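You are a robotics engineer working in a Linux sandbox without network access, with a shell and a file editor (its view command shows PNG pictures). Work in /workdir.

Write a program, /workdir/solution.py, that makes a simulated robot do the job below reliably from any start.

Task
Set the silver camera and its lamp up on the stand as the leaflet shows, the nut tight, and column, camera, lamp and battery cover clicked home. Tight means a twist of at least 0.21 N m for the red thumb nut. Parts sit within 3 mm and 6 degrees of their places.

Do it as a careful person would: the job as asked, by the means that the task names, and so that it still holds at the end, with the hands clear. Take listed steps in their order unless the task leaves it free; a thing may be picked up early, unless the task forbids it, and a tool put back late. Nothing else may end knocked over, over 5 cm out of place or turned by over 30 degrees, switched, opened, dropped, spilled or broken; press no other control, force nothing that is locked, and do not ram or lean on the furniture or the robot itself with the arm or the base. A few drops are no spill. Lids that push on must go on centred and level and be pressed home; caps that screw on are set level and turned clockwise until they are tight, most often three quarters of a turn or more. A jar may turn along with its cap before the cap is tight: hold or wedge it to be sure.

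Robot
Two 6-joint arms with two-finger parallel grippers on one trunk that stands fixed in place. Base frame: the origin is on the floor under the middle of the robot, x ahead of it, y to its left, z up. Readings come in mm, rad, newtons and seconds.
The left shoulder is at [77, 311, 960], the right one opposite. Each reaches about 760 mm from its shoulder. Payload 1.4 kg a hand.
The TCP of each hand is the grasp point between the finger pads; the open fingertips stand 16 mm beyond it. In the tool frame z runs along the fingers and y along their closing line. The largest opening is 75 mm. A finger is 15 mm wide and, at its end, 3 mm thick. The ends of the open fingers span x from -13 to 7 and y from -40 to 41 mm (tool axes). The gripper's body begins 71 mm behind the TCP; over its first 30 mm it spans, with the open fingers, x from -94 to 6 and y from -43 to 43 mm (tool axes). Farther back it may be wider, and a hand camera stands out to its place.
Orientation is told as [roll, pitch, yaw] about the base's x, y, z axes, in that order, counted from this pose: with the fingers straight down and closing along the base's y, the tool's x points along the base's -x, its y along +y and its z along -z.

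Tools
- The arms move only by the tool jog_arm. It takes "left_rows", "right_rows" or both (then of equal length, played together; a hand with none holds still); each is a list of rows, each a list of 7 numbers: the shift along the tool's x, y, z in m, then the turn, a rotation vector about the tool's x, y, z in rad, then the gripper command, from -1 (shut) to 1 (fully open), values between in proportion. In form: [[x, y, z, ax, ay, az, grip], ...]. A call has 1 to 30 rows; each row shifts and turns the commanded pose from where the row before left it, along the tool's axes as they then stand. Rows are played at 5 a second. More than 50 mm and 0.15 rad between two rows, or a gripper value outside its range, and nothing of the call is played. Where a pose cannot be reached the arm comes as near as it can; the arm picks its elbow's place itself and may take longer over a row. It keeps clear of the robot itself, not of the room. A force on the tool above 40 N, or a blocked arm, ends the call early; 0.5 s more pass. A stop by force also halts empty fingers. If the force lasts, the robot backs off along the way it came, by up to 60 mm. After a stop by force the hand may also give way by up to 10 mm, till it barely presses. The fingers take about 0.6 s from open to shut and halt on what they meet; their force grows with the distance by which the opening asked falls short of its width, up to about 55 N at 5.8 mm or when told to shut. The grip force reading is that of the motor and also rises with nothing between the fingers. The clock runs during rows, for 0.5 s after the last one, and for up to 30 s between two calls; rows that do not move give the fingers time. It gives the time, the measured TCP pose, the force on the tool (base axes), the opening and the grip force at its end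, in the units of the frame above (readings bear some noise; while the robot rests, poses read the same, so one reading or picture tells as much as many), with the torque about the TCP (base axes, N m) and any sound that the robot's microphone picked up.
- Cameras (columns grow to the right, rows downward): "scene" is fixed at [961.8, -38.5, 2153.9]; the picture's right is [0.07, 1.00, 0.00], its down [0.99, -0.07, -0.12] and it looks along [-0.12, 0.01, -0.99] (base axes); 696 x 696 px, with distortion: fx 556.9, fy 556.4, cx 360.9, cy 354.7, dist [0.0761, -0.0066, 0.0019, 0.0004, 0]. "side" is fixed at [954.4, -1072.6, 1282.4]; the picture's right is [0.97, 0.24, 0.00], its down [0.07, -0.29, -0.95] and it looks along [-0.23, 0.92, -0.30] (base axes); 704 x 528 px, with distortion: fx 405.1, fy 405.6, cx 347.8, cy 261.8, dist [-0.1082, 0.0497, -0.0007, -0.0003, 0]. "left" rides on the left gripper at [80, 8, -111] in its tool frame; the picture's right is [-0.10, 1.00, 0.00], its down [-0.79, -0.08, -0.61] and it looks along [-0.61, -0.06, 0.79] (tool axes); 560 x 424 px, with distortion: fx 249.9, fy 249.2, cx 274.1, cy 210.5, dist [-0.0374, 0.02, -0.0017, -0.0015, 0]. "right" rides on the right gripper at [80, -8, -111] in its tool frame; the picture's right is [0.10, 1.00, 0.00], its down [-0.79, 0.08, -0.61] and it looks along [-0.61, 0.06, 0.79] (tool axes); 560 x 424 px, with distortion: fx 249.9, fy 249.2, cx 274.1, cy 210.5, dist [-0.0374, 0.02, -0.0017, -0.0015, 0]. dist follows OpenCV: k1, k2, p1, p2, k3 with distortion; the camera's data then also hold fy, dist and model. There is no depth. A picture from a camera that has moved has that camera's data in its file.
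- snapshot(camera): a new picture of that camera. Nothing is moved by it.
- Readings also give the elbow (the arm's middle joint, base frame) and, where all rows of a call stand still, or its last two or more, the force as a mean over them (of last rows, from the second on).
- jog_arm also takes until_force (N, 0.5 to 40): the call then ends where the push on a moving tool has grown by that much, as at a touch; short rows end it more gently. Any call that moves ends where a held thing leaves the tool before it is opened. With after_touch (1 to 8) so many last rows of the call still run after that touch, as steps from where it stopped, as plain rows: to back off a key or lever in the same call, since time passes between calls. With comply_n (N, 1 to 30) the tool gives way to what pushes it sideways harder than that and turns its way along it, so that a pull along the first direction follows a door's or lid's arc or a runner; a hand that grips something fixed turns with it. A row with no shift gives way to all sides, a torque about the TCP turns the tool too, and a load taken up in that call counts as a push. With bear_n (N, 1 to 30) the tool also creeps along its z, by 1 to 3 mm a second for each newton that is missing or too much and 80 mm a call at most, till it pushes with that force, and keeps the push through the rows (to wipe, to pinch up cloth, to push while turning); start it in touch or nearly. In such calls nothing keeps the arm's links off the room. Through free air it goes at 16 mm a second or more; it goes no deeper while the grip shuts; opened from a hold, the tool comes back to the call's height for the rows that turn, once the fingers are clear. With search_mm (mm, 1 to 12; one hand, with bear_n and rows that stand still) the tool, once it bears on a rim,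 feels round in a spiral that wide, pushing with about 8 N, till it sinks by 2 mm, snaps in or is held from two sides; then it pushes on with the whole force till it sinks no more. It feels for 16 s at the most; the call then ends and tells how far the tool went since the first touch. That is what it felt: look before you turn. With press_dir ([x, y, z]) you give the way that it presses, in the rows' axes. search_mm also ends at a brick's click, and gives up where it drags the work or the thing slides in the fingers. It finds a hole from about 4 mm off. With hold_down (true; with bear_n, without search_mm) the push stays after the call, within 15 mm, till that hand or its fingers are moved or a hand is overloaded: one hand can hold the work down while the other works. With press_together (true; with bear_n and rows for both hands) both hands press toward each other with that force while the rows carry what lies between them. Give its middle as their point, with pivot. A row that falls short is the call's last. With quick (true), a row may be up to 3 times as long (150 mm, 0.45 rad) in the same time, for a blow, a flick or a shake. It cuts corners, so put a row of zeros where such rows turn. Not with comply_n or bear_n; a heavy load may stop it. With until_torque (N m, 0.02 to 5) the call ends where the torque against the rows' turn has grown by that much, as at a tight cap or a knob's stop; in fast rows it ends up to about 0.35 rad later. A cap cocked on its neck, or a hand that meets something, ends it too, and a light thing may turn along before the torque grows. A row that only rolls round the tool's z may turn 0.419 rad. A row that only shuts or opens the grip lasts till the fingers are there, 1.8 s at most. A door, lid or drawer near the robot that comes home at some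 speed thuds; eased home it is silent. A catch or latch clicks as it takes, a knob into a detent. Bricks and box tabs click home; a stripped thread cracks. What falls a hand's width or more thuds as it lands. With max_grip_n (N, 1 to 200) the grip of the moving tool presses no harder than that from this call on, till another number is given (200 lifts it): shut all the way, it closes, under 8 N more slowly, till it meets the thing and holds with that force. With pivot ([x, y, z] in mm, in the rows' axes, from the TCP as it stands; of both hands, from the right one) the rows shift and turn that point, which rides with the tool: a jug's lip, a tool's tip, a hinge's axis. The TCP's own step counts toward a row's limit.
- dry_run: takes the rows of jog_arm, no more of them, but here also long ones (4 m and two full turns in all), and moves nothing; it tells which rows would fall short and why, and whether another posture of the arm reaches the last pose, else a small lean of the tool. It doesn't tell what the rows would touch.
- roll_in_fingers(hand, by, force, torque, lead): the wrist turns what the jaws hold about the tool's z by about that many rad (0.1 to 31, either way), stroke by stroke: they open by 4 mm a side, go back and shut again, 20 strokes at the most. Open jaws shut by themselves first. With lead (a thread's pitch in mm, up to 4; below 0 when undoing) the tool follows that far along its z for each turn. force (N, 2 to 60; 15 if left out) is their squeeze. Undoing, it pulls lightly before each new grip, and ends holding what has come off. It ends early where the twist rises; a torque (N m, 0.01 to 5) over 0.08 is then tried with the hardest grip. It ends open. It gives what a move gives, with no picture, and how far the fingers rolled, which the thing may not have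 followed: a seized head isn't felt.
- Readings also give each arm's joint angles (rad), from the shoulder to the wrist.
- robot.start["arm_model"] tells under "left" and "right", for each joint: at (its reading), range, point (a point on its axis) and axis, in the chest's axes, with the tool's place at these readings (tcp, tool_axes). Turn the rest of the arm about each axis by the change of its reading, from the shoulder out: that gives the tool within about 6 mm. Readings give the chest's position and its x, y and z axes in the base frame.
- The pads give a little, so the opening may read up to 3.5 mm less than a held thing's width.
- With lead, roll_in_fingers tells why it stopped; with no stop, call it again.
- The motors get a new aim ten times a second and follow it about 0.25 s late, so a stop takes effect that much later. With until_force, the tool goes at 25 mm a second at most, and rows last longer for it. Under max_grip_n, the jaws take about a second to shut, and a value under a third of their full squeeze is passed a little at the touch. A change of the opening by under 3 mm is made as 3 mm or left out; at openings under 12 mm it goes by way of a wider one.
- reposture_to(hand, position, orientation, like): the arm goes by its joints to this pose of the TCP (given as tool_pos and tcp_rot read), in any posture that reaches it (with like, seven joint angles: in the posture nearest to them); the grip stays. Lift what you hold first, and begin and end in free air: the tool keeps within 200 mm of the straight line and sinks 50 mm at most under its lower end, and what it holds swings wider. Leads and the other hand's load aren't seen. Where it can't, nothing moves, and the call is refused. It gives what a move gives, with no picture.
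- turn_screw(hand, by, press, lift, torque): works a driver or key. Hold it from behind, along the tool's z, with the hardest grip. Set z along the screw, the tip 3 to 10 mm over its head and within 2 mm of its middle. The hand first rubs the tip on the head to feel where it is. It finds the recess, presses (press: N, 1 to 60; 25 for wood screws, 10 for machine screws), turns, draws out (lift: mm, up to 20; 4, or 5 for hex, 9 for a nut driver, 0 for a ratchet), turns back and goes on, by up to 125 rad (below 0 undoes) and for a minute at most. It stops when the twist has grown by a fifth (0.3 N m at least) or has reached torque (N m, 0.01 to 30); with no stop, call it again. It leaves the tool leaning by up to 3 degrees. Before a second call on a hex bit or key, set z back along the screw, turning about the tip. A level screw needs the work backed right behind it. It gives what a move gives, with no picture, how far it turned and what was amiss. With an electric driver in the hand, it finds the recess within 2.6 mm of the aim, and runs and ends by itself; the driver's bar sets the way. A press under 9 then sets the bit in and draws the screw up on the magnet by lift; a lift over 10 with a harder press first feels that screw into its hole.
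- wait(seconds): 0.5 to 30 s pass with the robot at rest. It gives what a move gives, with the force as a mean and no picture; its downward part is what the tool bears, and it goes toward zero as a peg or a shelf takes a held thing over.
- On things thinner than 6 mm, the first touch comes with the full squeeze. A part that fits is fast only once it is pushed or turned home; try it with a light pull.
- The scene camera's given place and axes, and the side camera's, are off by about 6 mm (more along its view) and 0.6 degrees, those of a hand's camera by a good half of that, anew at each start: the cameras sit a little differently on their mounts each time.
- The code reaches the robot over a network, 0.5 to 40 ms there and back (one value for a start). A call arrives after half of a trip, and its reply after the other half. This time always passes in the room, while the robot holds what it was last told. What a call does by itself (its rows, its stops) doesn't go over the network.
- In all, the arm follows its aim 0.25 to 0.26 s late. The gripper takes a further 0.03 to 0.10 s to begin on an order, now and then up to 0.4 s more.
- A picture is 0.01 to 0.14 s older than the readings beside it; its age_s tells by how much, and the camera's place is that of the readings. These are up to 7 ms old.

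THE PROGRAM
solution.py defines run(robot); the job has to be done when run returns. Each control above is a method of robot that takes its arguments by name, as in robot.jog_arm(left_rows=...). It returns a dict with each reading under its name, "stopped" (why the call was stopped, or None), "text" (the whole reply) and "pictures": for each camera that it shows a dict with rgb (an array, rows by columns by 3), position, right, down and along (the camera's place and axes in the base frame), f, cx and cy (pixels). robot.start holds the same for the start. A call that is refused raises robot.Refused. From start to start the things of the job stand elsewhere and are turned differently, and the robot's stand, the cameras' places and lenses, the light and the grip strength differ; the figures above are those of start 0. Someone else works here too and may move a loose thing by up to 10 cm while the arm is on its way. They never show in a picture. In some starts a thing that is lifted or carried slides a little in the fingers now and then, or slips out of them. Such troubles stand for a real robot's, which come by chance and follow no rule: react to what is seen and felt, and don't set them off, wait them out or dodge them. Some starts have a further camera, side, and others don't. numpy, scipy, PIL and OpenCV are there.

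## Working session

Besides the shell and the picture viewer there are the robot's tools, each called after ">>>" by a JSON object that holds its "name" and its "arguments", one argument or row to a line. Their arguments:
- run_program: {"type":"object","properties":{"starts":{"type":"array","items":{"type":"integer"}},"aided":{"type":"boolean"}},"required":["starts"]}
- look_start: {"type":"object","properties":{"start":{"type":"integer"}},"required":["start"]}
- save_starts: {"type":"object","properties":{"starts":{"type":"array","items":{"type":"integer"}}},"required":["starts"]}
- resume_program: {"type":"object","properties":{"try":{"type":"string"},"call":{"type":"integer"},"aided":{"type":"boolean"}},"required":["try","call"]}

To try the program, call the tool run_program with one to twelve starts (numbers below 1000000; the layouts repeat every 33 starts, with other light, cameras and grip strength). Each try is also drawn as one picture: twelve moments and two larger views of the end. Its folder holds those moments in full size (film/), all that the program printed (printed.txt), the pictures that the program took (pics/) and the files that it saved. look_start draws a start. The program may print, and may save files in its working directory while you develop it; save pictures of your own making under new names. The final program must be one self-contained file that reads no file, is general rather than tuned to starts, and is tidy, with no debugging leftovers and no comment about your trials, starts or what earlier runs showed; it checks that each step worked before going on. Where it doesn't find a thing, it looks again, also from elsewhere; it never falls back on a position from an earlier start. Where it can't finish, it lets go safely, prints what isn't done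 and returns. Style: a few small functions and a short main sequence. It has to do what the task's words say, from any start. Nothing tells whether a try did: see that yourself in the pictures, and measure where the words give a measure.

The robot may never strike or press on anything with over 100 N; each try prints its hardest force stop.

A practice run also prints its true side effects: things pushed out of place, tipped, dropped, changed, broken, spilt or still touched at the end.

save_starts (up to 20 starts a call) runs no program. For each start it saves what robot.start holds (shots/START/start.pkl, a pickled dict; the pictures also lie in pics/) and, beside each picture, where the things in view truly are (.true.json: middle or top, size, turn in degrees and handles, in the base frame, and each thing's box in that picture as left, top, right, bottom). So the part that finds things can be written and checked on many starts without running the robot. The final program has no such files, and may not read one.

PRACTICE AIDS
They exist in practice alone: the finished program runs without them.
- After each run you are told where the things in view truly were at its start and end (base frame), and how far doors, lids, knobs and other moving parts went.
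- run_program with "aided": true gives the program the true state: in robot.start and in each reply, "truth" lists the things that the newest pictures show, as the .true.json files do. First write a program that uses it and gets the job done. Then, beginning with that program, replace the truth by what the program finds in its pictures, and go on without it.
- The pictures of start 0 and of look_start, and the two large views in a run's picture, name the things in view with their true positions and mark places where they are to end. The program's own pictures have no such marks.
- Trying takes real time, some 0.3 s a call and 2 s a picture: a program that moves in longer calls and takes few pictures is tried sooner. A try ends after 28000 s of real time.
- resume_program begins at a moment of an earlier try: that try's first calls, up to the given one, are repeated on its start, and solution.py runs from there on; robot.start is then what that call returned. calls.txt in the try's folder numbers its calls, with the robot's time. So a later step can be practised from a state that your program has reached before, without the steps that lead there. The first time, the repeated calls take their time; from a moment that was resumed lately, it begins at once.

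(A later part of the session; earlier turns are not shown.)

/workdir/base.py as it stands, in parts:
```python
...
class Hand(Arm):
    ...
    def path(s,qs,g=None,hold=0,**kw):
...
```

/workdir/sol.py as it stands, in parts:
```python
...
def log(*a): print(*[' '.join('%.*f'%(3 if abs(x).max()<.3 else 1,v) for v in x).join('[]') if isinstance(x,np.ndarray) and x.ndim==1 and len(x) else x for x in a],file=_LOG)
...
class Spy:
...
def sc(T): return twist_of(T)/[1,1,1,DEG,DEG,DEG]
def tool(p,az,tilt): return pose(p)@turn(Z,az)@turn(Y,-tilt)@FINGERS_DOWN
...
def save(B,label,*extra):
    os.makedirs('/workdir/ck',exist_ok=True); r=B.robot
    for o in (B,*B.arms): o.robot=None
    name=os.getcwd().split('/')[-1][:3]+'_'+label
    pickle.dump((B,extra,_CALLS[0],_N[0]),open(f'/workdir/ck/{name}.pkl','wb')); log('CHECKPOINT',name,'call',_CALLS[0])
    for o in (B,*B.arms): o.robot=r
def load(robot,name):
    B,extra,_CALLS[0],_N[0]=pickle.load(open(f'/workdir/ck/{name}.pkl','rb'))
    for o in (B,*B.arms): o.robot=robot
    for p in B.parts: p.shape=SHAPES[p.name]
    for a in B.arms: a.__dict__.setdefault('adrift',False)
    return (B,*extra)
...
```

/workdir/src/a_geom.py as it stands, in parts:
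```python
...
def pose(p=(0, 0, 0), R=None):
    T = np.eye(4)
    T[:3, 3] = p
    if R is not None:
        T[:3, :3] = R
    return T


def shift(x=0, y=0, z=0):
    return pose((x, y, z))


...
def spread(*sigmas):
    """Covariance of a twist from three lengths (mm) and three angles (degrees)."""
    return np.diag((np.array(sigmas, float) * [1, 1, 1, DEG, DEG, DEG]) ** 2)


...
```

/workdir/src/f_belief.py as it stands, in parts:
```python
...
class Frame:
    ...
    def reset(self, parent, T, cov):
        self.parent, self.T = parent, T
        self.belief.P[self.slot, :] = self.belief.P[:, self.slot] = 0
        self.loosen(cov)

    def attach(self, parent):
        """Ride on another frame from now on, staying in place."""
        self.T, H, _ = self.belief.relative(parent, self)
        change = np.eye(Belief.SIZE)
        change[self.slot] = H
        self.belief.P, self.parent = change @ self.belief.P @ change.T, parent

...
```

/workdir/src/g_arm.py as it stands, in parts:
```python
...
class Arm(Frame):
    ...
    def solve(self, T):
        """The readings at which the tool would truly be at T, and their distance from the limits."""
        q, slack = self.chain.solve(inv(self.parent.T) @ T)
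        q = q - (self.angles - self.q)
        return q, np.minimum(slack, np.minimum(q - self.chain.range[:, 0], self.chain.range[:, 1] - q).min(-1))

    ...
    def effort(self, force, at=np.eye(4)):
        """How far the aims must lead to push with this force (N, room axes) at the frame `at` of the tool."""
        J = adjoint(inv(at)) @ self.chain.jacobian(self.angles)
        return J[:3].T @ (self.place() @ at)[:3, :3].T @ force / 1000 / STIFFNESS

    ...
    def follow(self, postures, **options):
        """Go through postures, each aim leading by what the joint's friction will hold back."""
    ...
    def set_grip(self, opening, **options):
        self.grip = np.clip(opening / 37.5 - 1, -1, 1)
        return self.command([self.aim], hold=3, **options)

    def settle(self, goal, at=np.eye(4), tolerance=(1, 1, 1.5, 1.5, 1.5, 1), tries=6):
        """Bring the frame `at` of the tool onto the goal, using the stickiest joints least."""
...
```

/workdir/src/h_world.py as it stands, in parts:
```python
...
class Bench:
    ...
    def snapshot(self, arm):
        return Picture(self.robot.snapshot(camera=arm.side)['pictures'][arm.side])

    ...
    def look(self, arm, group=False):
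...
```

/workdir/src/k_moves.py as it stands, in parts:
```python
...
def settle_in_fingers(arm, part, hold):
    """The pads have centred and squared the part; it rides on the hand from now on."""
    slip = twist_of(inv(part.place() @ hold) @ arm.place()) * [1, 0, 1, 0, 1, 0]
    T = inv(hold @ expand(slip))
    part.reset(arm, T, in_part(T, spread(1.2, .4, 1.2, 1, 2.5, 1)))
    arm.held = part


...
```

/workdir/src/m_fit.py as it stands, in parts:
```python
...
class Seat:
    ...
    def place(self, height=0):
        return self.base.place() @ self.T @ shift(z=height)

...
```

>>> {"name": "resume_program", "arguments": {
  "try": "023_start8",
  "call": 95,
  "aided": true
}}

```text
start 8: the program ran to its end; ended at 293 s after 115 calls; force stops 0; side effects: ps nut is still touched; picture: runs/024_start8/film.png
truly, at the start (base frame, mm): photo stand foot middle [511.0, 58.0, 782.0], turned -80.0 degrees; camera bracket middle [368.0, 78.0, 782.0], turned -94.0 degrees; green battery middle [582.0, -73.0, 785.0], turned 56.0 degrees; green battery middle [366.0, -298.0, 785.0], turned -147.0 degrees; amber filter middle [405.0, -130.0, 807.0], turned -90.0 degrees; white diffuser middle [408.0, -220.0, 816.0], turned -90.0 degrees; square column middle [486.0, -115.0, 831.0], turned -90.0 degrees; red thumb nut middle [394.0, 252.0, 768.0], turned 117.0 degrees; silver camera middle [537.0, 244.0, 790.0], turned -90.0 degrees; black photo lamp middle [468.0, 281.0, 795.0], turned -97.0 degrees; blue battery cover middle [354.0, 329.0, 766.0], turned 85.0 degrees; bracket rest middle [368.0, 78.0, 767.0], turned -94.0 degrees; blue washing bowl middle [540.0, -430.0, 801.0], turned 0.0 degrees; camera parts holder middle [441.0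, -175.0, 771.0], turned -90.0 degrees; photo stand leaflet middle [605.0, 528.0, 893.0], turned -48.0 degrees
truly, at the end (base frame, mm): photo stand foot middle [511.0, 58.0, 782.0], turned -80.0 degrees; camera bracket middle [511.0, 58.0, 891.0], turned -80.0 degrees; green battery middle [582.0, -73.0, 785.0], turned 56.0 degrees; green battery middle [366.0, -298.0, 785.0], turned -147.0 degrees; amber filter middle [405.0, -130.0, 807.0], turned -90.0 degrees; white diffuser middle [408.0, -220.0, 816.0], turned -90.0 degrees; square column middle [511.0, 58.0, 837.0], turned -80.0 degrees; red thumb nut middle [511.0, 58.0, 904.0], turned -145.0 degrees; silver camera middle [537.0, 244.0, 790.0], turned -90.0 degrees; black photo lamp middle [468.0, 281.0, 795.0], turned -97.0 degrees; blue battery cover middle [354.0, 329.0, 766.0], turned 85.0 degrees; bracket rest middle [368.0, 78.0, 767.0], turned -94.0 degrees; camera parts holder middle [441.0, -175.0, 771.0], turned -90.0 degrees; glass cake dome middle [770.0, -80.0, 862.0], turned 0.0 degrees; side plate middle [760.0, 240.0, 789.0], turned -25.0 degrees; side plate middle [760.0, 240.0, 782.0], turned 2.0 degrees
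```

```bash
cd /workdir && cut -c1-300 runs/024_start8/log.txt | grep -v 'fit \|pic o\|group\|STOP'; cat runs/024_start8/printed.txt | tail
```

```text
[-0.2 0.0 5.1 -0.3 -0.3 0.2] [([511.0, 58.0, 782.0], -80.0), ([511.0, 58.0, 906.0], 95.0)]
[-25.0 -20.0 -15.0 -10.0 -5.0 0.0 5.0 10.0 15.0 20.0 25.0 30.0 35.0 40.0 45.0 50.0 55.0 60.0 65.0 70.0 75.0 80.0 85.0 90.0 95.0 100.0 105.0 110.0 115.0 120.0 125.0]
     settled 2 [4.1 3.6 1.3 -0.6 0.0 0.5]
     settled 3 [-2.6 -2.0 -0.9 1.0 0.5 -0.6]
   at grip [2.6 2.1 0.8 -1.0 -0.5 0.6] [0.7 -2.2 0.8]
   gripped nut 28.5 53.8 [2.3 -2.8 1.2]
CHECKPOINT 024_nutgrip call 112
0 90 [0.8 0.3 -2.0 0.2 0.1 0.8] [4.3 -3.6 1.0 -0.0 -0.1 0.1] [([511.0, 58.0, 782.0], -80.0), ([511.0, 58.0, 905.0], 75.0)]
0 70 [0.7 0.7 -2.0 -0.0 0.0 0.4] [4.2 -3.1 0.8 -0.0 -0.1 0.1] [([511.0, 58.0, 782.0], -80.0), ([511.0, 58.0, 905.0], 55.0)]
0 50 [0.4 1.1 -2.1 -0.1 0.1 0.2] [4.1 -3.5 1.7 0.1 0.0 0.1] [([511.0, 58.0, 782.0], -80.0), ([511.0, 58.0, 905.0], 34.0)]
0 30 [0.6 1.4 -2.4 -0.4 0.2 0.2] [-5.1 0.8 0.7 -0.1 -0.1 0.1] [([511.0, 58.0, 782.0], -80.0), ([511.0, 58.0, 905.0], 14.0)]
0 10 [-0.0 0.9 -3.0 -0.8 -0.1 -0.0] [-4.4 0.7 -0.1 0.1 -0.1 0.1] [([511.0, 58.0, 782.0], -80.0), ([511.0, 58.0, 905.0], -6.0)]
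0 -10 [0.2 1.1 -3.5 -1.0 -0.4 0.3] [-7.2 0.6 -0.3 0.2 -0.0 0.1] [([511.0, 58.0, 782.0], -80.0), ([511.0, 58.0, 905.0], -26.0)]
     settled 4 [0.4 0.5 0.9 0.1 -0.5 0.5]
1 90 [0.5 -0.2 1.4 0.2 -0.3 1.1] [2.6 -4.5 2.3 -0.0 -0.2 0.1] [([511.0, 58.0, 782.0], -80.0), ([511.0, 58.0, 905.0], -45.0)]
1 70 [1.0 -0.2 1.2 -0.1 -0.1 0.3] [2.0 -3.3 1.8 -0.1 -0.1 0.1] [([511.0, 58.0, 782.0], -80.0), ([511.0, 58.0, 905.0], -66.0)]
1 50 [0.9 0.2 1.1 -0.2 0.0 0.4] [2.5 -2.1 1.8 -0.1 -0.1 0.1] [([511.0, 58.0, 782.0], -80.0), ([511.0, 58.0, 905.0], -86.0)]
1 30 [0.4 -0.0 0.6 -0.1 -0.0 0.2] [-5.1 1.6 1.2 0.1 -0.0 0.1] [([511.0, 58.0, 782.0], -80.0), ([511.0, 58.0, 905.0], -107.0)]
1 10 [0.6 0.2 0.5 -0.3 -0.1 0.7] [-5.5 0.8 2.5 0.1 0.0 0.1] [([511.0, 58.0, 782.0], -80.0), ([511.0, 58.0, 905.0], -126.0)]
1 -10 [0.7 0.0 -0.2 -0.6 -0.6 0.1] [-4.8 -0.4 1.2 0.1 -0.0 0.1] [([511.0, 58.0, 782.0], -80.0), ([511.0, 58.0, 905.0], -147.0)]
     settled 3 [0.2 -0.2 -0.3 0.4 0.3 -0.8]
2 90 [-0.5 1.9 0.8 0.9 0.2 0.5] [3.3 -4.2 1.7 0.1 -0.1 0.1] [([511.0, 58.0, 782.0], -80.0), ([511.0, 58.0, 905.0], -165.0)]
2 70 [-0.0 1.6 0.6 0.2 -0.1 0.4] [3.5 -3.9 1.6 0.0 0.0 0.1] [([511.0, 58.0, 782.0], -80.0), ([511.0, 58.0, 905.0], 175.0)]
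2 50 [0.3 2.0 0.5 0.2 0.1 0.2] [3.6 -2.9 2.6 0.1 0.1 0.1] [([511.0, 58.0, 782.0], -80.0), ([511.0, 58.0, 905.0], 155.0)]
2 30 [-0.2 2.0 0.2 0.3 0.3 0.2] [-4.1 0.7 0.7 0.1 0.0 0.1] [([511.0, 58.0, 782.0], -80.0), ([511.0, 58.0, 905.0], 135.0)]
2 10 [-0.2 2.0 -0.4 -0.2 0.0 0.1] [-4.6 -1.1 1.0 0.2 0.0 0.1] [([511.0, 58.0, 782.0], -80.0), ([511.0, 58.0, 905.0], 115.0)]
2 -10 [-0.2 1.7 -0.8 -0.4 -0.1 0.0] [-6.6 0.8 0.7 0.2 -0.1 0.1] [([511.0, 58.0, 782.0], -80.0), ([511.0, 58.0, 905.0], 96.0)]
     settled 1 [-0.1 -0.3 -1.4 -0.1 -0.3 -0.5]
3 90 [-1.0 1.4 -0.6 0.4 0.0 1.0] [3.6 -3.9 1.2 0.0 -0.2 0.1] [([511.0, 58.0, 782.0], -80.0), ([511.0, 58.0, 904.0], 77.0)]
3 70 [-0.3 1.3 -0.7 0.1 -0.1 0.3] [4.0 -3.7 1.0 -0.0 -0.1 0.1] [([511.0, 58.0, 782.0], -80.0), ([511.0, 58.0, 904.0], 56.0)]
3 50 [0.2 1.4 -0.5 0.1 0.1 0.1] [3.7 -3.7 0.9 0.0 0.0 0.1] [([511.0, 58.0, 782.0], -80.0), ([511.0, 58.0, 904.0], 36.0)]
3 30 [0.1 1.4 -0.9 0.1 0.2 0.3] [-3.4 -0.2 0.4 0.0 -0.0 0.1] [([511.0, 58.0, 782.0], -80.0), ([511.0, 58.0, 904.0], 16.0)]
3 10 [-0.2 1.1 -1.6 -0.4 -0.1 -0.3] [-6.6 0.6 1.0 0.0 -0.1 0.1] [([511.0, 58.0, 782.0], -80.0), ([511.0, 58.0, 904.0], -4.0)]
3 -10 [-0.2 1.0 -2.1 -0.4 -0.1 -0.1] [-6.5 -0.5 0.8 0.2 0.0 0.1] [([511.0, 58.0, 782.0], -80.0), ([511.0, 58.0, 904.0], -24.0)]
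     settled 4 [-0.8 -0.7 -0.7 0.2 0.1 -0.7]
4 90 [0.2 -0.5 -0.5 -0.0 0.1 0.5] [3.0 -3.3 1.3 -0.0 -0.1 0.1] [([511.0, 58.0, 782.0], -80.0), ([511.0, 58.0, 904.0], -44.0)]
4 70 [0.6 -0.3 -0.9 -0.2 0.2 0.1] [4.1 -2.8 1.5 0.0 -0.2 0.1] [([511.0, 58.0, 782.0], -80.0), ([511.0, 58.0, 904.0], -64.0)]
4 50 [0.3 -0.3 -0.9 -0.4 0.1 -0.1] [4.4 -3.1 1.4 0.1 0.0 0.1] [([511.0, 58.0, 782.0], -80.0), ([511.0, 58.0, 904.0], -85.0)]
4 30 [0.3 -0.3 -1.3 -0.5 -0.0 0.4] [-5.5 1.9 0.5 0.1 -0.1 0.1] [([511.0, 58.0, 782.0], -80.0), ([511.0, 58.0, 904.0], -104.0)]
4 10 [0.4 -0.5 -1.9 -0.8 -0.5 0.1] [-5.8 0.3 2.2 0.2 -0.1 0.1] [([511.0, 58.0, 782.0], -80.0), ([511.0, 58.0, 904.0], -125.0)]
4 -10 [0.3 -0.4 -2.2 -0.8 -0.5 -0.2] [-7.2 -0.7 0.6 0.1 -0.1 0.1] [([511.0, 58.0, 782.0], -80.0), ([511.0, 58.0, 904.0], -145.0)]
     settled 1 [-0.8 -0.1 -1.4 0.0 0.5 -0.6]
```

```bash
cd /workdir && cat > solution.py <<'E'
import sys; sys.path.insert(0,'/workdir')
from sol import *
def tr(robot,arm):
    d=robot.snapshot(camera=arm.side); return [(t['centre'],t['yaw']) for t in d['truth'] if 'nut' in t['name'] or 'foot' in t['name']]
def run(robot):
    robot=Spy(robot); B,P,arm,hi,lo=load(robot,'024_nutgrip'); R=B.right; L=B.left
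    col=P['column']; foot=P['foot']; br=P['bracket']; nut=P['nut']
    def hold(a): return tool([0,0,10],a,45)@FINGERTIP
    for stroke in range(22):
        t=time.time()
        base=br.place()@shift(z=(inv(br.place())@nut.place())[2,3])
        push=arm.effort(-1*Z,nut.T); arm.neutral=lambda f=Arm.neutral:f(arm)+push
        arm.follow(arm.solve(np.array([base@hold(b) for b in np.linspace(hi,lo,19)[1:]]))[0]); del arm.neutral
        e=sc(inv(base@hold(lo))@arm.place()); e=np.r_[hold(lo)[:3,:3]@e[:3],hold(lo)[:3,:3]@e[3:]]; T=tr(robot,arm); log(stroke,e,arm.wrench,arm.squeeze,T,'%.1f'%(inv(br.place())@nut.place())[2,3])
        if e[5]>1.5: save(B,'nuttight',P,arm,hi,lo); return
        arm.held=None; nut.attach(br); nut.reset(br,pose([0,0,nut.T[2,3]]),spread(.1,.1,1,.1,.1,.1)); arm.set_grip(42)
        base=nut.place()
        arm.follow(arm.solve(np.array([base@hold(b) for b in np.linspace(lo,hi,16)[1:]]))[0])
        if stroke%3==0: B.look(arm); nut.T=pose([0,0,nut.T[2,3]])
        arm.settle(nut.place()@hold(hi),tolerance=(2, 1.5, 2, 2.5, 2.5, 2.5),tries=3); arm.set_grip(0,max_grip_n=15); settle_in_fingers(arm,nut,hold(hi)); save(B,'nut%d'%stroke,P,arm,hi,lo)
E
```

```text
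(no output)
```

>>> {"name": "resume_program", "arguments": {
  "try": "024_start8",
  "call": 112,
  "aided": true
}}

```text
start 8: the program ran to its end; ended at 528 s after 165 calls; force stops 0; side effects: ps arm is still touched; ps nut is still touched; picture: runs/025_start8/film.png
truly, at the start (base frame, mm): photo stand foot middle [511.0, 58.0, 782.0], turned -80.0 degrees; camera bracket middle [368.0, 78.0, 782.0], turned -94.0 degrees; green battery middle [582.0, -73.0, 785.0], turned 56.0 degrees; green battery middle [366.0, -298.0, 785.0], turned -147.0 degrees; amber filter middle [405.0, -130.0, 807.0], turned -90.0 degrees; white diffuser middle [408.0, -220.0, 816.0], turned -90.0 degrees; square column middle [486.0, -115.0, 831.0], turned -90.0 degrees; red thumb nut middle [394.0, 252.0, 768.0], turned 117.0 degrees; silver camera middle [537.0, 244.0, 790.0], turned -90.0 degrees; black photo lamp middle [468.0, 281.0, 795.0], turned -97.0 degrees; blue battery cover middle [354.0, 329.0, 766.0], turned 85.0 degrees; bracket rest middle [368.0, 78.0, 767.0], turned -94.0 degrees; blue washing bowl middle [540.0, -430.0, 801.0], turned 0.0 degrees; camera parts holder middle [441.0, -175.0, 771.0], turned -90.0 degrees; photo stand leaflet middle [605.0, 528.0, 893.0], turned -48.0 degrees
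truly, at the end (base frame, mm): photo stand foot middle [511.0, 58.0, 782.0], turned -80.0 degrees; camera bracket middle [511.0, 58.0, 891.0], turned -80.0 degrees; green battery middle [582.0, -73.0, 785.0], turned 56.0 degrees; green battery middle [366.0, -298.0, 785.0], turned -147.0 degrees; amber filter middle [405.0, -130.0, 807.0], turned -90.0 degrees; white diffuser middle [408.0, -220.0, 816.0], turned -90.0 degrees; square column middle [511.0, 58.0, 837.0], turned -80.0 degrees; red thumb nut middle [511.0, 58.0, 900.0], turned 80.0 degrees; silver camera middle [537.0, 244.0, 790.0], turned -90.0 degrees; black photo lamp middle [468.0, 281.0, 795.0], turned -97.0 degrees; blue battery cover middle [354.0, 329.0, 766.0], turned 85.0 degrees; bracket rest middle [368.0, 78.0, 767.0], turned -94.0 degrees; camera parts holder middle [441.0, -175.0, 771.0], turned -90.0 degrees; glass cake dome middle [770.0, -80.0, 862.0], turned 0.0 degrees; side plate middle [760.0, 240.0, 789.0], turned -25.0 degrees; side plate middle [760.0, 240.0, 782.0], turned 2.0 degrees
```

```bash
cd /workdir && cut -c1-300 runs/025_start8/log.txt | grep -v 'fit \|pic o\|group\|STOP\|settled\|CHECK'; grep CHECK runs/025_start8/log.txt | tail -3; cat runs/025_start8/printed.txt | tail
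```

```text
0 [1.1 -0.6 -3.5 0.2 1.2 0.2] [-6.1 0.8 -0.3 0.2 -0.1 0.1] 54.7 [([511.0, 58.0, 782.0], -80.0), ([511.0, 58.0, 905.0], -25.0)] 13.0
1 [0.9 -0.8 -1.6 -0.3 0.8 0.9] [-6.9 0.6 -1.0 0.1 0.1 0.1] 13.1 [([511.0, 58.0, 782.0], -80.0), ([511.0, 58.0, 905.0], -145.0)] 13.6
2 [-0.0 -0.2 -2.5 -0.3 1.0 0.6] [-6.5 0.2 -0.4 0.1 0.0 0.1] 11.8 [([511.0, 58.0, 782.0], -80.0), ([511.0, 58.0, 905.0], 98.0)] 11.7
3 [1.2 -0.7 -2.0 -0.6 0.4 0.8] [-6.6 0.0 -0.7 0.1 0.1 0.1] 11.0 [([511.0, 58.0, 782.0], -80.0), ([511.0, 58.0, 904.0], -19.0)] 9.6
4 [-0.8 -0.3 -3.8 -0.7 1.1 0.8] [-6.8 1.4 0.1 0.1 0.1 0.1] 12.0 [([511.0, 58.0, 782.0], -80.0), ([511.0, 58.0, 904.0], -139.0)] 12.2
5 [0.4 -0.4 -2.0 -0.3 0.5 0.6] [-6.4 1.2 0.0 0.1 0.1 0.1] 13.3 [([511.0, 58.0, 782.0], -80.0), ([511.0, 58.0, 904.0], 103.0)] 10.4
6 [0.5 -0.6 -2.8 -0.5 0.6 0.5] [-7.1 0.6 0.4 0.1 0.1 0.1] 9.6 [([511.0, 58.0, 782.0], -80.0), ([511.0, 58.0, 903.0], -13.0)] 8.5
7 [-0.7 0.0 -1.0 -0.5 0.4 1.0] [-6.7 0.8 -0.3 0.1 0.1 0.1] 12.5 [([511.0, 58.0, 782.0], -80.0), ([511.0, 58.0, 903.0], -131.0)] 10.6
8 [-2.5 0.5 -4.4 -0.5 0.8 0.9] [-6.0 0.5 0.5 0.1 0.1 0.1] 10.7 [([511.0, 58.0, 782.0], -80.0), ([511.0, 58.0, 903.0], 111.0)] 9.0
9 [-1.1 0.5 -1.7 -0.3 0.3 0.8] [-6.5 0.5 -0.4 0.1 0.1 0.1] 10.0 [([511.0, 58.0, 782.0], -80.0), ([511.0, 58.0, 902.0], -9.0)] 7.3
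10 [-2.9 0.7 -4.8 -0.9 0.9 1.1] [-4.9 0.4 0.2 0.1 0.1 0.1] 11.9 [([511.0, 58.0, 782.0], -80.0), ([511.0, 58.0, 902.0], -126.0)] 9.8
11 [-2.3 0.5 -1.5 -0.8 -0.0 0.8] [-7.2 -0.1 0.2 0.1 0.0 0.1] 10.8 [([511.0, 58.0, 782.0], -80.0), ([511.0, 58.0, 902.0], 116.0)] 7.9
12 [-1.2 0.3 -1.5 -0.6 0.4 0.8] [-6.5 0.5 1.1 0.1 0.1 0.1] 12.6 [([511.0, 58.0, 782.0], -80.0), ([511.0, 58.0, 901.0], -3.0)] 5.8
13 [-0.8 0.5 -1.4 -0.6 -0.2 0.8] [-6.7 -0.4 0.1 0.1 0.1 0.1] 14.3 [([511.0, 58.0, 782.0], -80.0), ([511.0, 58.0, 901.0], -122.0)] 8.9
14 [-1.2 0.7 -1.1 -0.7 -0.0 1.0] [-7.2 0.4 -0.6 0.1 0.1 0.1] 12.1 [([511.0, 58.0, 782.0], -80.0), ([511.0, 58.0, 901.0], 121.0)] 7.2
15 [-4.2 1.4 -1.2 -0.8 0.4 1.1] [-7.3 -0.1 0.3 0.1 0.0 0.1] 12.8 [([511.0, 58.0, 782.0], -80.0), ([511.0, 58.0, 900.0], 2.0)] 6.1
16 [-1.4 0.8 -1.7 -0.7 -0.1 0.9] [-6.4 -0.8 -0.3 0.1 0.0 0.1] 12.6 [([511.0, 58.0, 782.0], -80.0), ([511.0, 58.0, 900.0], -117.0)] 8.1
17 [1.5 -0.1 -1.5 -0.5 -0.4 0.1] [-6.4 -0.8 0.4 0.1 0.1 0.1] 10.7 [([511.0, 58.0, 782.0], -80.0), ([511.0, 58.0, 900.0], 123.0)] 6.5
18 [7.2 -1.4 -0.7 -0.5 -1.0 0.1] [-7.1 -1.6 -0.8 0.1 -0.0 0.2] 11.6 [([511.0, 58.0, 782.0], -80.0), ([511.0, 58.0, 900.0], 81.0)] 4.9
  [276] jog_arm ['stopped in row 18 (left hand): the held thing left the tool; the commanded pose is now the measured one']
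19 [-22.4 6.1 -1.3 -1.1 3.0 6.6] [0.6 0.2 0.5 -0.0 0.0 -0.0] 6.1 [([511.0, 58.0, 782.0], -80.0), ([511.0, 58.0, 900.0], 80.0)] 7.7
CHECKPOINT 025_nut17 call 266
CHECKPOINT 025_nut18 call 275
CHECKPOINT 025_nuttight call 277
```

```bash
cd /workdir && cat > solution.py <<'E'
import sys; sys.path.insert(0,'/workdir')
from sol import *
def tr(robot,arm):
    d=robot.snapshot(camera=arm.side); return [(t['centre'],t['yaw']) for t in d['truth'] if 'nut' in t['name'] or 'foot' in t['name']]
def run(robot):
    robot=Spy(robot); B,P,arm,hi,lo=load(robot,'025_nut17'); R=B.right; L=B.left
    col=P['column']; foot=P['foot']; br=P['bracket']; nut=P['nut']
    def hold(a): return tool([0,0,10],a,45)@FINGERTIP
    base=arm.place()@inv(hold(hi)); arm.set_grip(0,max_grip_n=200); log(arm.squeeze,tr(robot,arm))
    a=hi
    for d in [20,10]+[3]*24:
        arm.follow(arm.solve(np.array([base@hold(b) for b in np.linspace(a,a-d,4)[1:]]))[0]); a-=d
        e=sc(inv(base@hold(a))@arm.place()); e=np.r_[hold(a)[:3,:3]@e[:3],hold(a)[:3,:3]@e[3:]]; log(hi-a,e,arm.wrench[:3],'%.2f'%arm.wrench[5],tr(robot,arm))
E
```

```text
(no output)
```

>>> {"name": "resume_program", "arguments": {
  "try": "025_start8",
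  "call": 266,
  "aided": true
}}

```text
start 8: the program ran to its end; ended at 542 s after 54 calls; force stops 0; side effects: ps arm is still touched; ps nut is still touched; picture: runs/026_start8/film.png
truly, at the start (base frame, mm): photo stand foot middle [511.0, 58.0, 782.0], turned -80.0 degrees; camera bracket middle [368.0, 78.0, 782.0], turned -94.0 degrees; green battery middle [582.0, -73.0, 785.0], turned 56.0 degrees; green battery middle [366.0, -298.0, 785.0], turned -147.0 degrees; amber filter middle [405.0, -130.0, 807.0], turned -90.0 degrees; white diffuser middle [408.0, -220.0, 816.0], turned -90.0 degrees; square column middle [486.0, -115.0, 831.0], turned -90.0 degrees; red thumb nut middle [394.0, 252.0, 768.0], turned 117.0 degrees; silver camera middle [537.0, 244.0, 790.0], turned -90.0 degrees; black photo lamp middle [468.0, 281.0, 795.0], turned -97.0 degrees; blue battery cover middle [354.0, 329.0, 766.0], turned 85.0 degrees; bracket rest middle [368.0, 78.0, 767.0], turned -94.0 degrees; blue washing bowl middle [540.0, -430.0, 801.0], turned 0.0 degrees; camera parts holder middle [441.0, -175.0, 771.0], turned -90.0 degrees; photo stand leaflet middle [605.0, 528.0, 893.0], turned -48.0 degrees
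truly, at the end (base frame, mm): photo stand foot middle [509.0, 59.0, 782.0], turned -82.0 degrees; camera bracket middle [509.0, 59.0, 890.0], turned -82.0 degrees; green battery middle [582.0, -73.0, 785.0], turned 56.0 degrees; green battery middle [366.0, -298.0, 785.0], turned -147.0 degrees; amber filter middle [405.0, -130.0, 807.0], turned -90.0 degrees; white diffuser middle [408.0, -220.0, 816.0], turned -90.0 degrees; square column middle [509.0, 59.0, 837.0], turned -82.0 degrees; red thumb nut middle [509.0, 59.0, 899.0], turned 30.0 degrees; silver camera middle [537.0, 244.0, 790.0], turned -90.0 degrees; black photo lamp middle [468.0, 281.0, 795.0], turned -97.0 degrees; blue battery cover middle [354.0, 329.0, 766.0], turned 85.0 degrees; bracket rest middle [368.0, 78.0, 767.0], turned -94.0 degrees; camera parts holder middle [441.0, -175.0, 771.0], turned -90.0 degrees; glass cake dome middle [770.0, -80.0, 862.0], turned 0.0 degrees; side plate middle [760.0, 240.0, 789.0], turned -25.0 degrees; side plate middle [760.0, 240.0, 782.0], turned 2.0 degrees
```

```bash
cd /workdir && cut -c1-300 runs/026_start8/log.txt | grep -v 'fit \|pic o\|group\|STOP\|settled\|CHECK'; cat runs/026_start8/printed.txt | tail
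```

```text
52.5 [([511.0, 58.0, 782.0], -80.0), ([511.0, 58.0, 900.0], 123.0)]
20 [-1.4 1.2 -0.0 0.0 -0.1 0.7] [4.0 -5.4 -0.5] 0.11 [([511.0, 58.0, 782.0], -80.0), ([511.0, 58.0, 900.0], 104.0)]
30 [-1.0 0.8 0.1 -0.3 0.1 0.2] [5.2 -4.9 -0.5] 0.21 [([511.0, 58.0, 782.0], -80.0), ([511.0, 58.0, 900.0], 94.0)]
33 [-0.8 0.8 -0.1 -0.0 -0.1 -0.2] [4.1 -6.1 0.4] 0.20 [([511.0, 58.0, 782.0], -80.0), ([511.0, 58.0, 900.0], 90.0)]
36 [-0.7 0.7 -0.2 -0.2 -0.0 0.1] [4.2 -6.1 -1.1] 0.23 [([511.0, 58.0, 782.0], -80.0), ([511.0, 58.0, 900.0], 88.0)]
39 [-0.3 0.3 -0.3 -0.3 0.0 0.3] [3.8 -4.7 0.0] 0.30 [([511.0, 58.0, 782.0], -80.0), ([511.0, 58.0, 900.0], 85.0)]
42 [-0.6 0.6 -0.0 -0.4 0.0 -0.2] [3.4 -6.8 -0.8] 0.28 [([511.0, 58.0, 782.0], -80.0), ([511.0, 58.0, 900.0], 82.0)]
45 [-0.2 0.2 -0.1 -0.2 0.1 0.4] [3.8 -6.6 0.7] 0.34 [([511.0, 58.0, 782.0], -80.0), ([511.0, 58.0, 900.0], 80.0)]
48 [-0.2 0.5 -0.3 -0.4 -0.2 0.0] [3.8 -6.1 0.1] 0.32 [([511.0, 58.0, 782.0], -80.0), ([511.0, 58.0, 900.0], 78.0)]
51 [-0.1 0.5 -0.2 -0.3 -0.4 0.6] [3.9 -5.7 -0.6] 0.35 [([511.0, 58.0, 782.0], -80.0), ([511.0, 58.0, 900.0], 77.0)]
54 [0.0 0.5 -0.3 -0.3 -0.4 0.9] [3.5 -5.4 -0.5] 0.42 [([511.0, 58.0, 782.0], -80.0), ([511.0, 58.0, 900.0], 76.0)]
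57 [0.1 0.7 -0.4 -0.2 -0.5 0.9] [5.2 -7.2 -1.4] 0.42 [([511.0, 58.0, 782.0], -80.0), ([511.0, 58.0, 900.0], 74.0)]
60 [0.3 0.3 -0.5 -0.2 -0.5 1.1] [-0.3 -3.0 -5.5] 0.43 [([511.0, 58.0, 782.0], -80.0), ([511.0, 58.0, 900.0], 71.0)]
63 [0.3 -0.4 -0.3 -0.2 -0.5 1.4] [-0.1 -3.6 -3.5] 0.52 [([510.0, 58.0, 782.0], -81.0), ([510.0, 59.0, 900.0], 69.0)]
66 [-0.3 -0.7 -0.6 -0.4 -0.4 1.0] [-6.0 -2.3 0.9] 0.53 [([510.0, 59.0, 782.0], -81.0), ([510.0, 59.0, 900.0], 66.0)]
69 [0.1 -1.0 -0.6 -0.5 -0.3 1.4] [-7.2 -2.0 -0.9] 0.62 [([510.0, 59.0, 782.0], -81.0), ([510.0, 59.0, 900.0], 63.0)]
72 [-0.0 -1.2 -0.6 -0.6 -0.2 1.7] [-6.3 -1.6 -0.2] 0.65 [([510.0, 59.0, 782.0], -81.0), ([510.0, 59.0, 900.0], 61.0)]
75 [-0.2 -1.1 -0.9 -0.8 -0.1 1.3] [-7.3 -2.2 -0.2] 0.71 [([510.0, 59.0, 782.0], -81.0), ([510.0, 59.0, 900.0], 58.0)]
78 [-1.0 -1.5 -0.7 -1.1 0.2 1.5] [-8.1 -2.6 -0.2] 0.70 [([509.0, 59.0, 783.0], -82.0), ([509.0, 59.0, 900.0], 56.0)]
81 [-1.1 -1.2 -1.1 -0.9 -0.1 0.1] [-7.3 -0.3 -0.6] 0.28 [([509.0, 59.0, 782.0], -82.0), ([509.0, 59.0, 899.0], 51.0)]
84 [-0.8 -1.4 -1.0 -0.9 -0.1 0.5] [-6.4 -1.1 0.5] 0.29 [([509.0, 59.0, 782.0], -82.0), ([509.0, 59.0, 899.0], 48.0)]
87 [-1.3 -1.4 -0.9 -0.9 -0.1 0.3] [-6.3 -0.7 0.2] 0.24 [([509.0, 59.0, 782.0], -82.0), ([509.0, 59.0, 899.0], 45.0)]
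90 [-0.9 -1.6 -1.2 -1.0 0.1 0.5] [-6.6 -0.6 0.4] 0.31 [([509.0, 59.0, 782.0], -82.0), ([509.0, 59.0, 899.0], 43.0)]
93 [-0.8 -1.7 -1.1 -1.1 0.2 0.7] [-6.3 -0.4 0.3] 0.26 [([509.0, 59.0, 782.0], -82.0), ([509.0, 59.0, 899.0], 40.0)]
96 [-0.7 -1.7 -1.1 -0.9 -0.0 0.6] [-6.6 -1.2 -0.4] 0.26 [([509.0, 59.0, 782.0], -82.0), ([509.0, 59.0, 899.0], 37.0)]
99 [-1.0 -1.7 -1.2 -1.1 0.1 0.3] [-7.4 -1.1 -0.5] 0.31 [([509.0, 59.0, 782.0], -82.0), ([509.0, 59.0, 899.0], 33.0)]
102 [-1.2 -1.5 -1.6 -1.1 0.1 0.2] [-7.5 -1.8 0.3] 0.27 [([509.0, 59.0, 782.0], -82.0), ([509.0, 59.0, 899.0], 30.0)]
```

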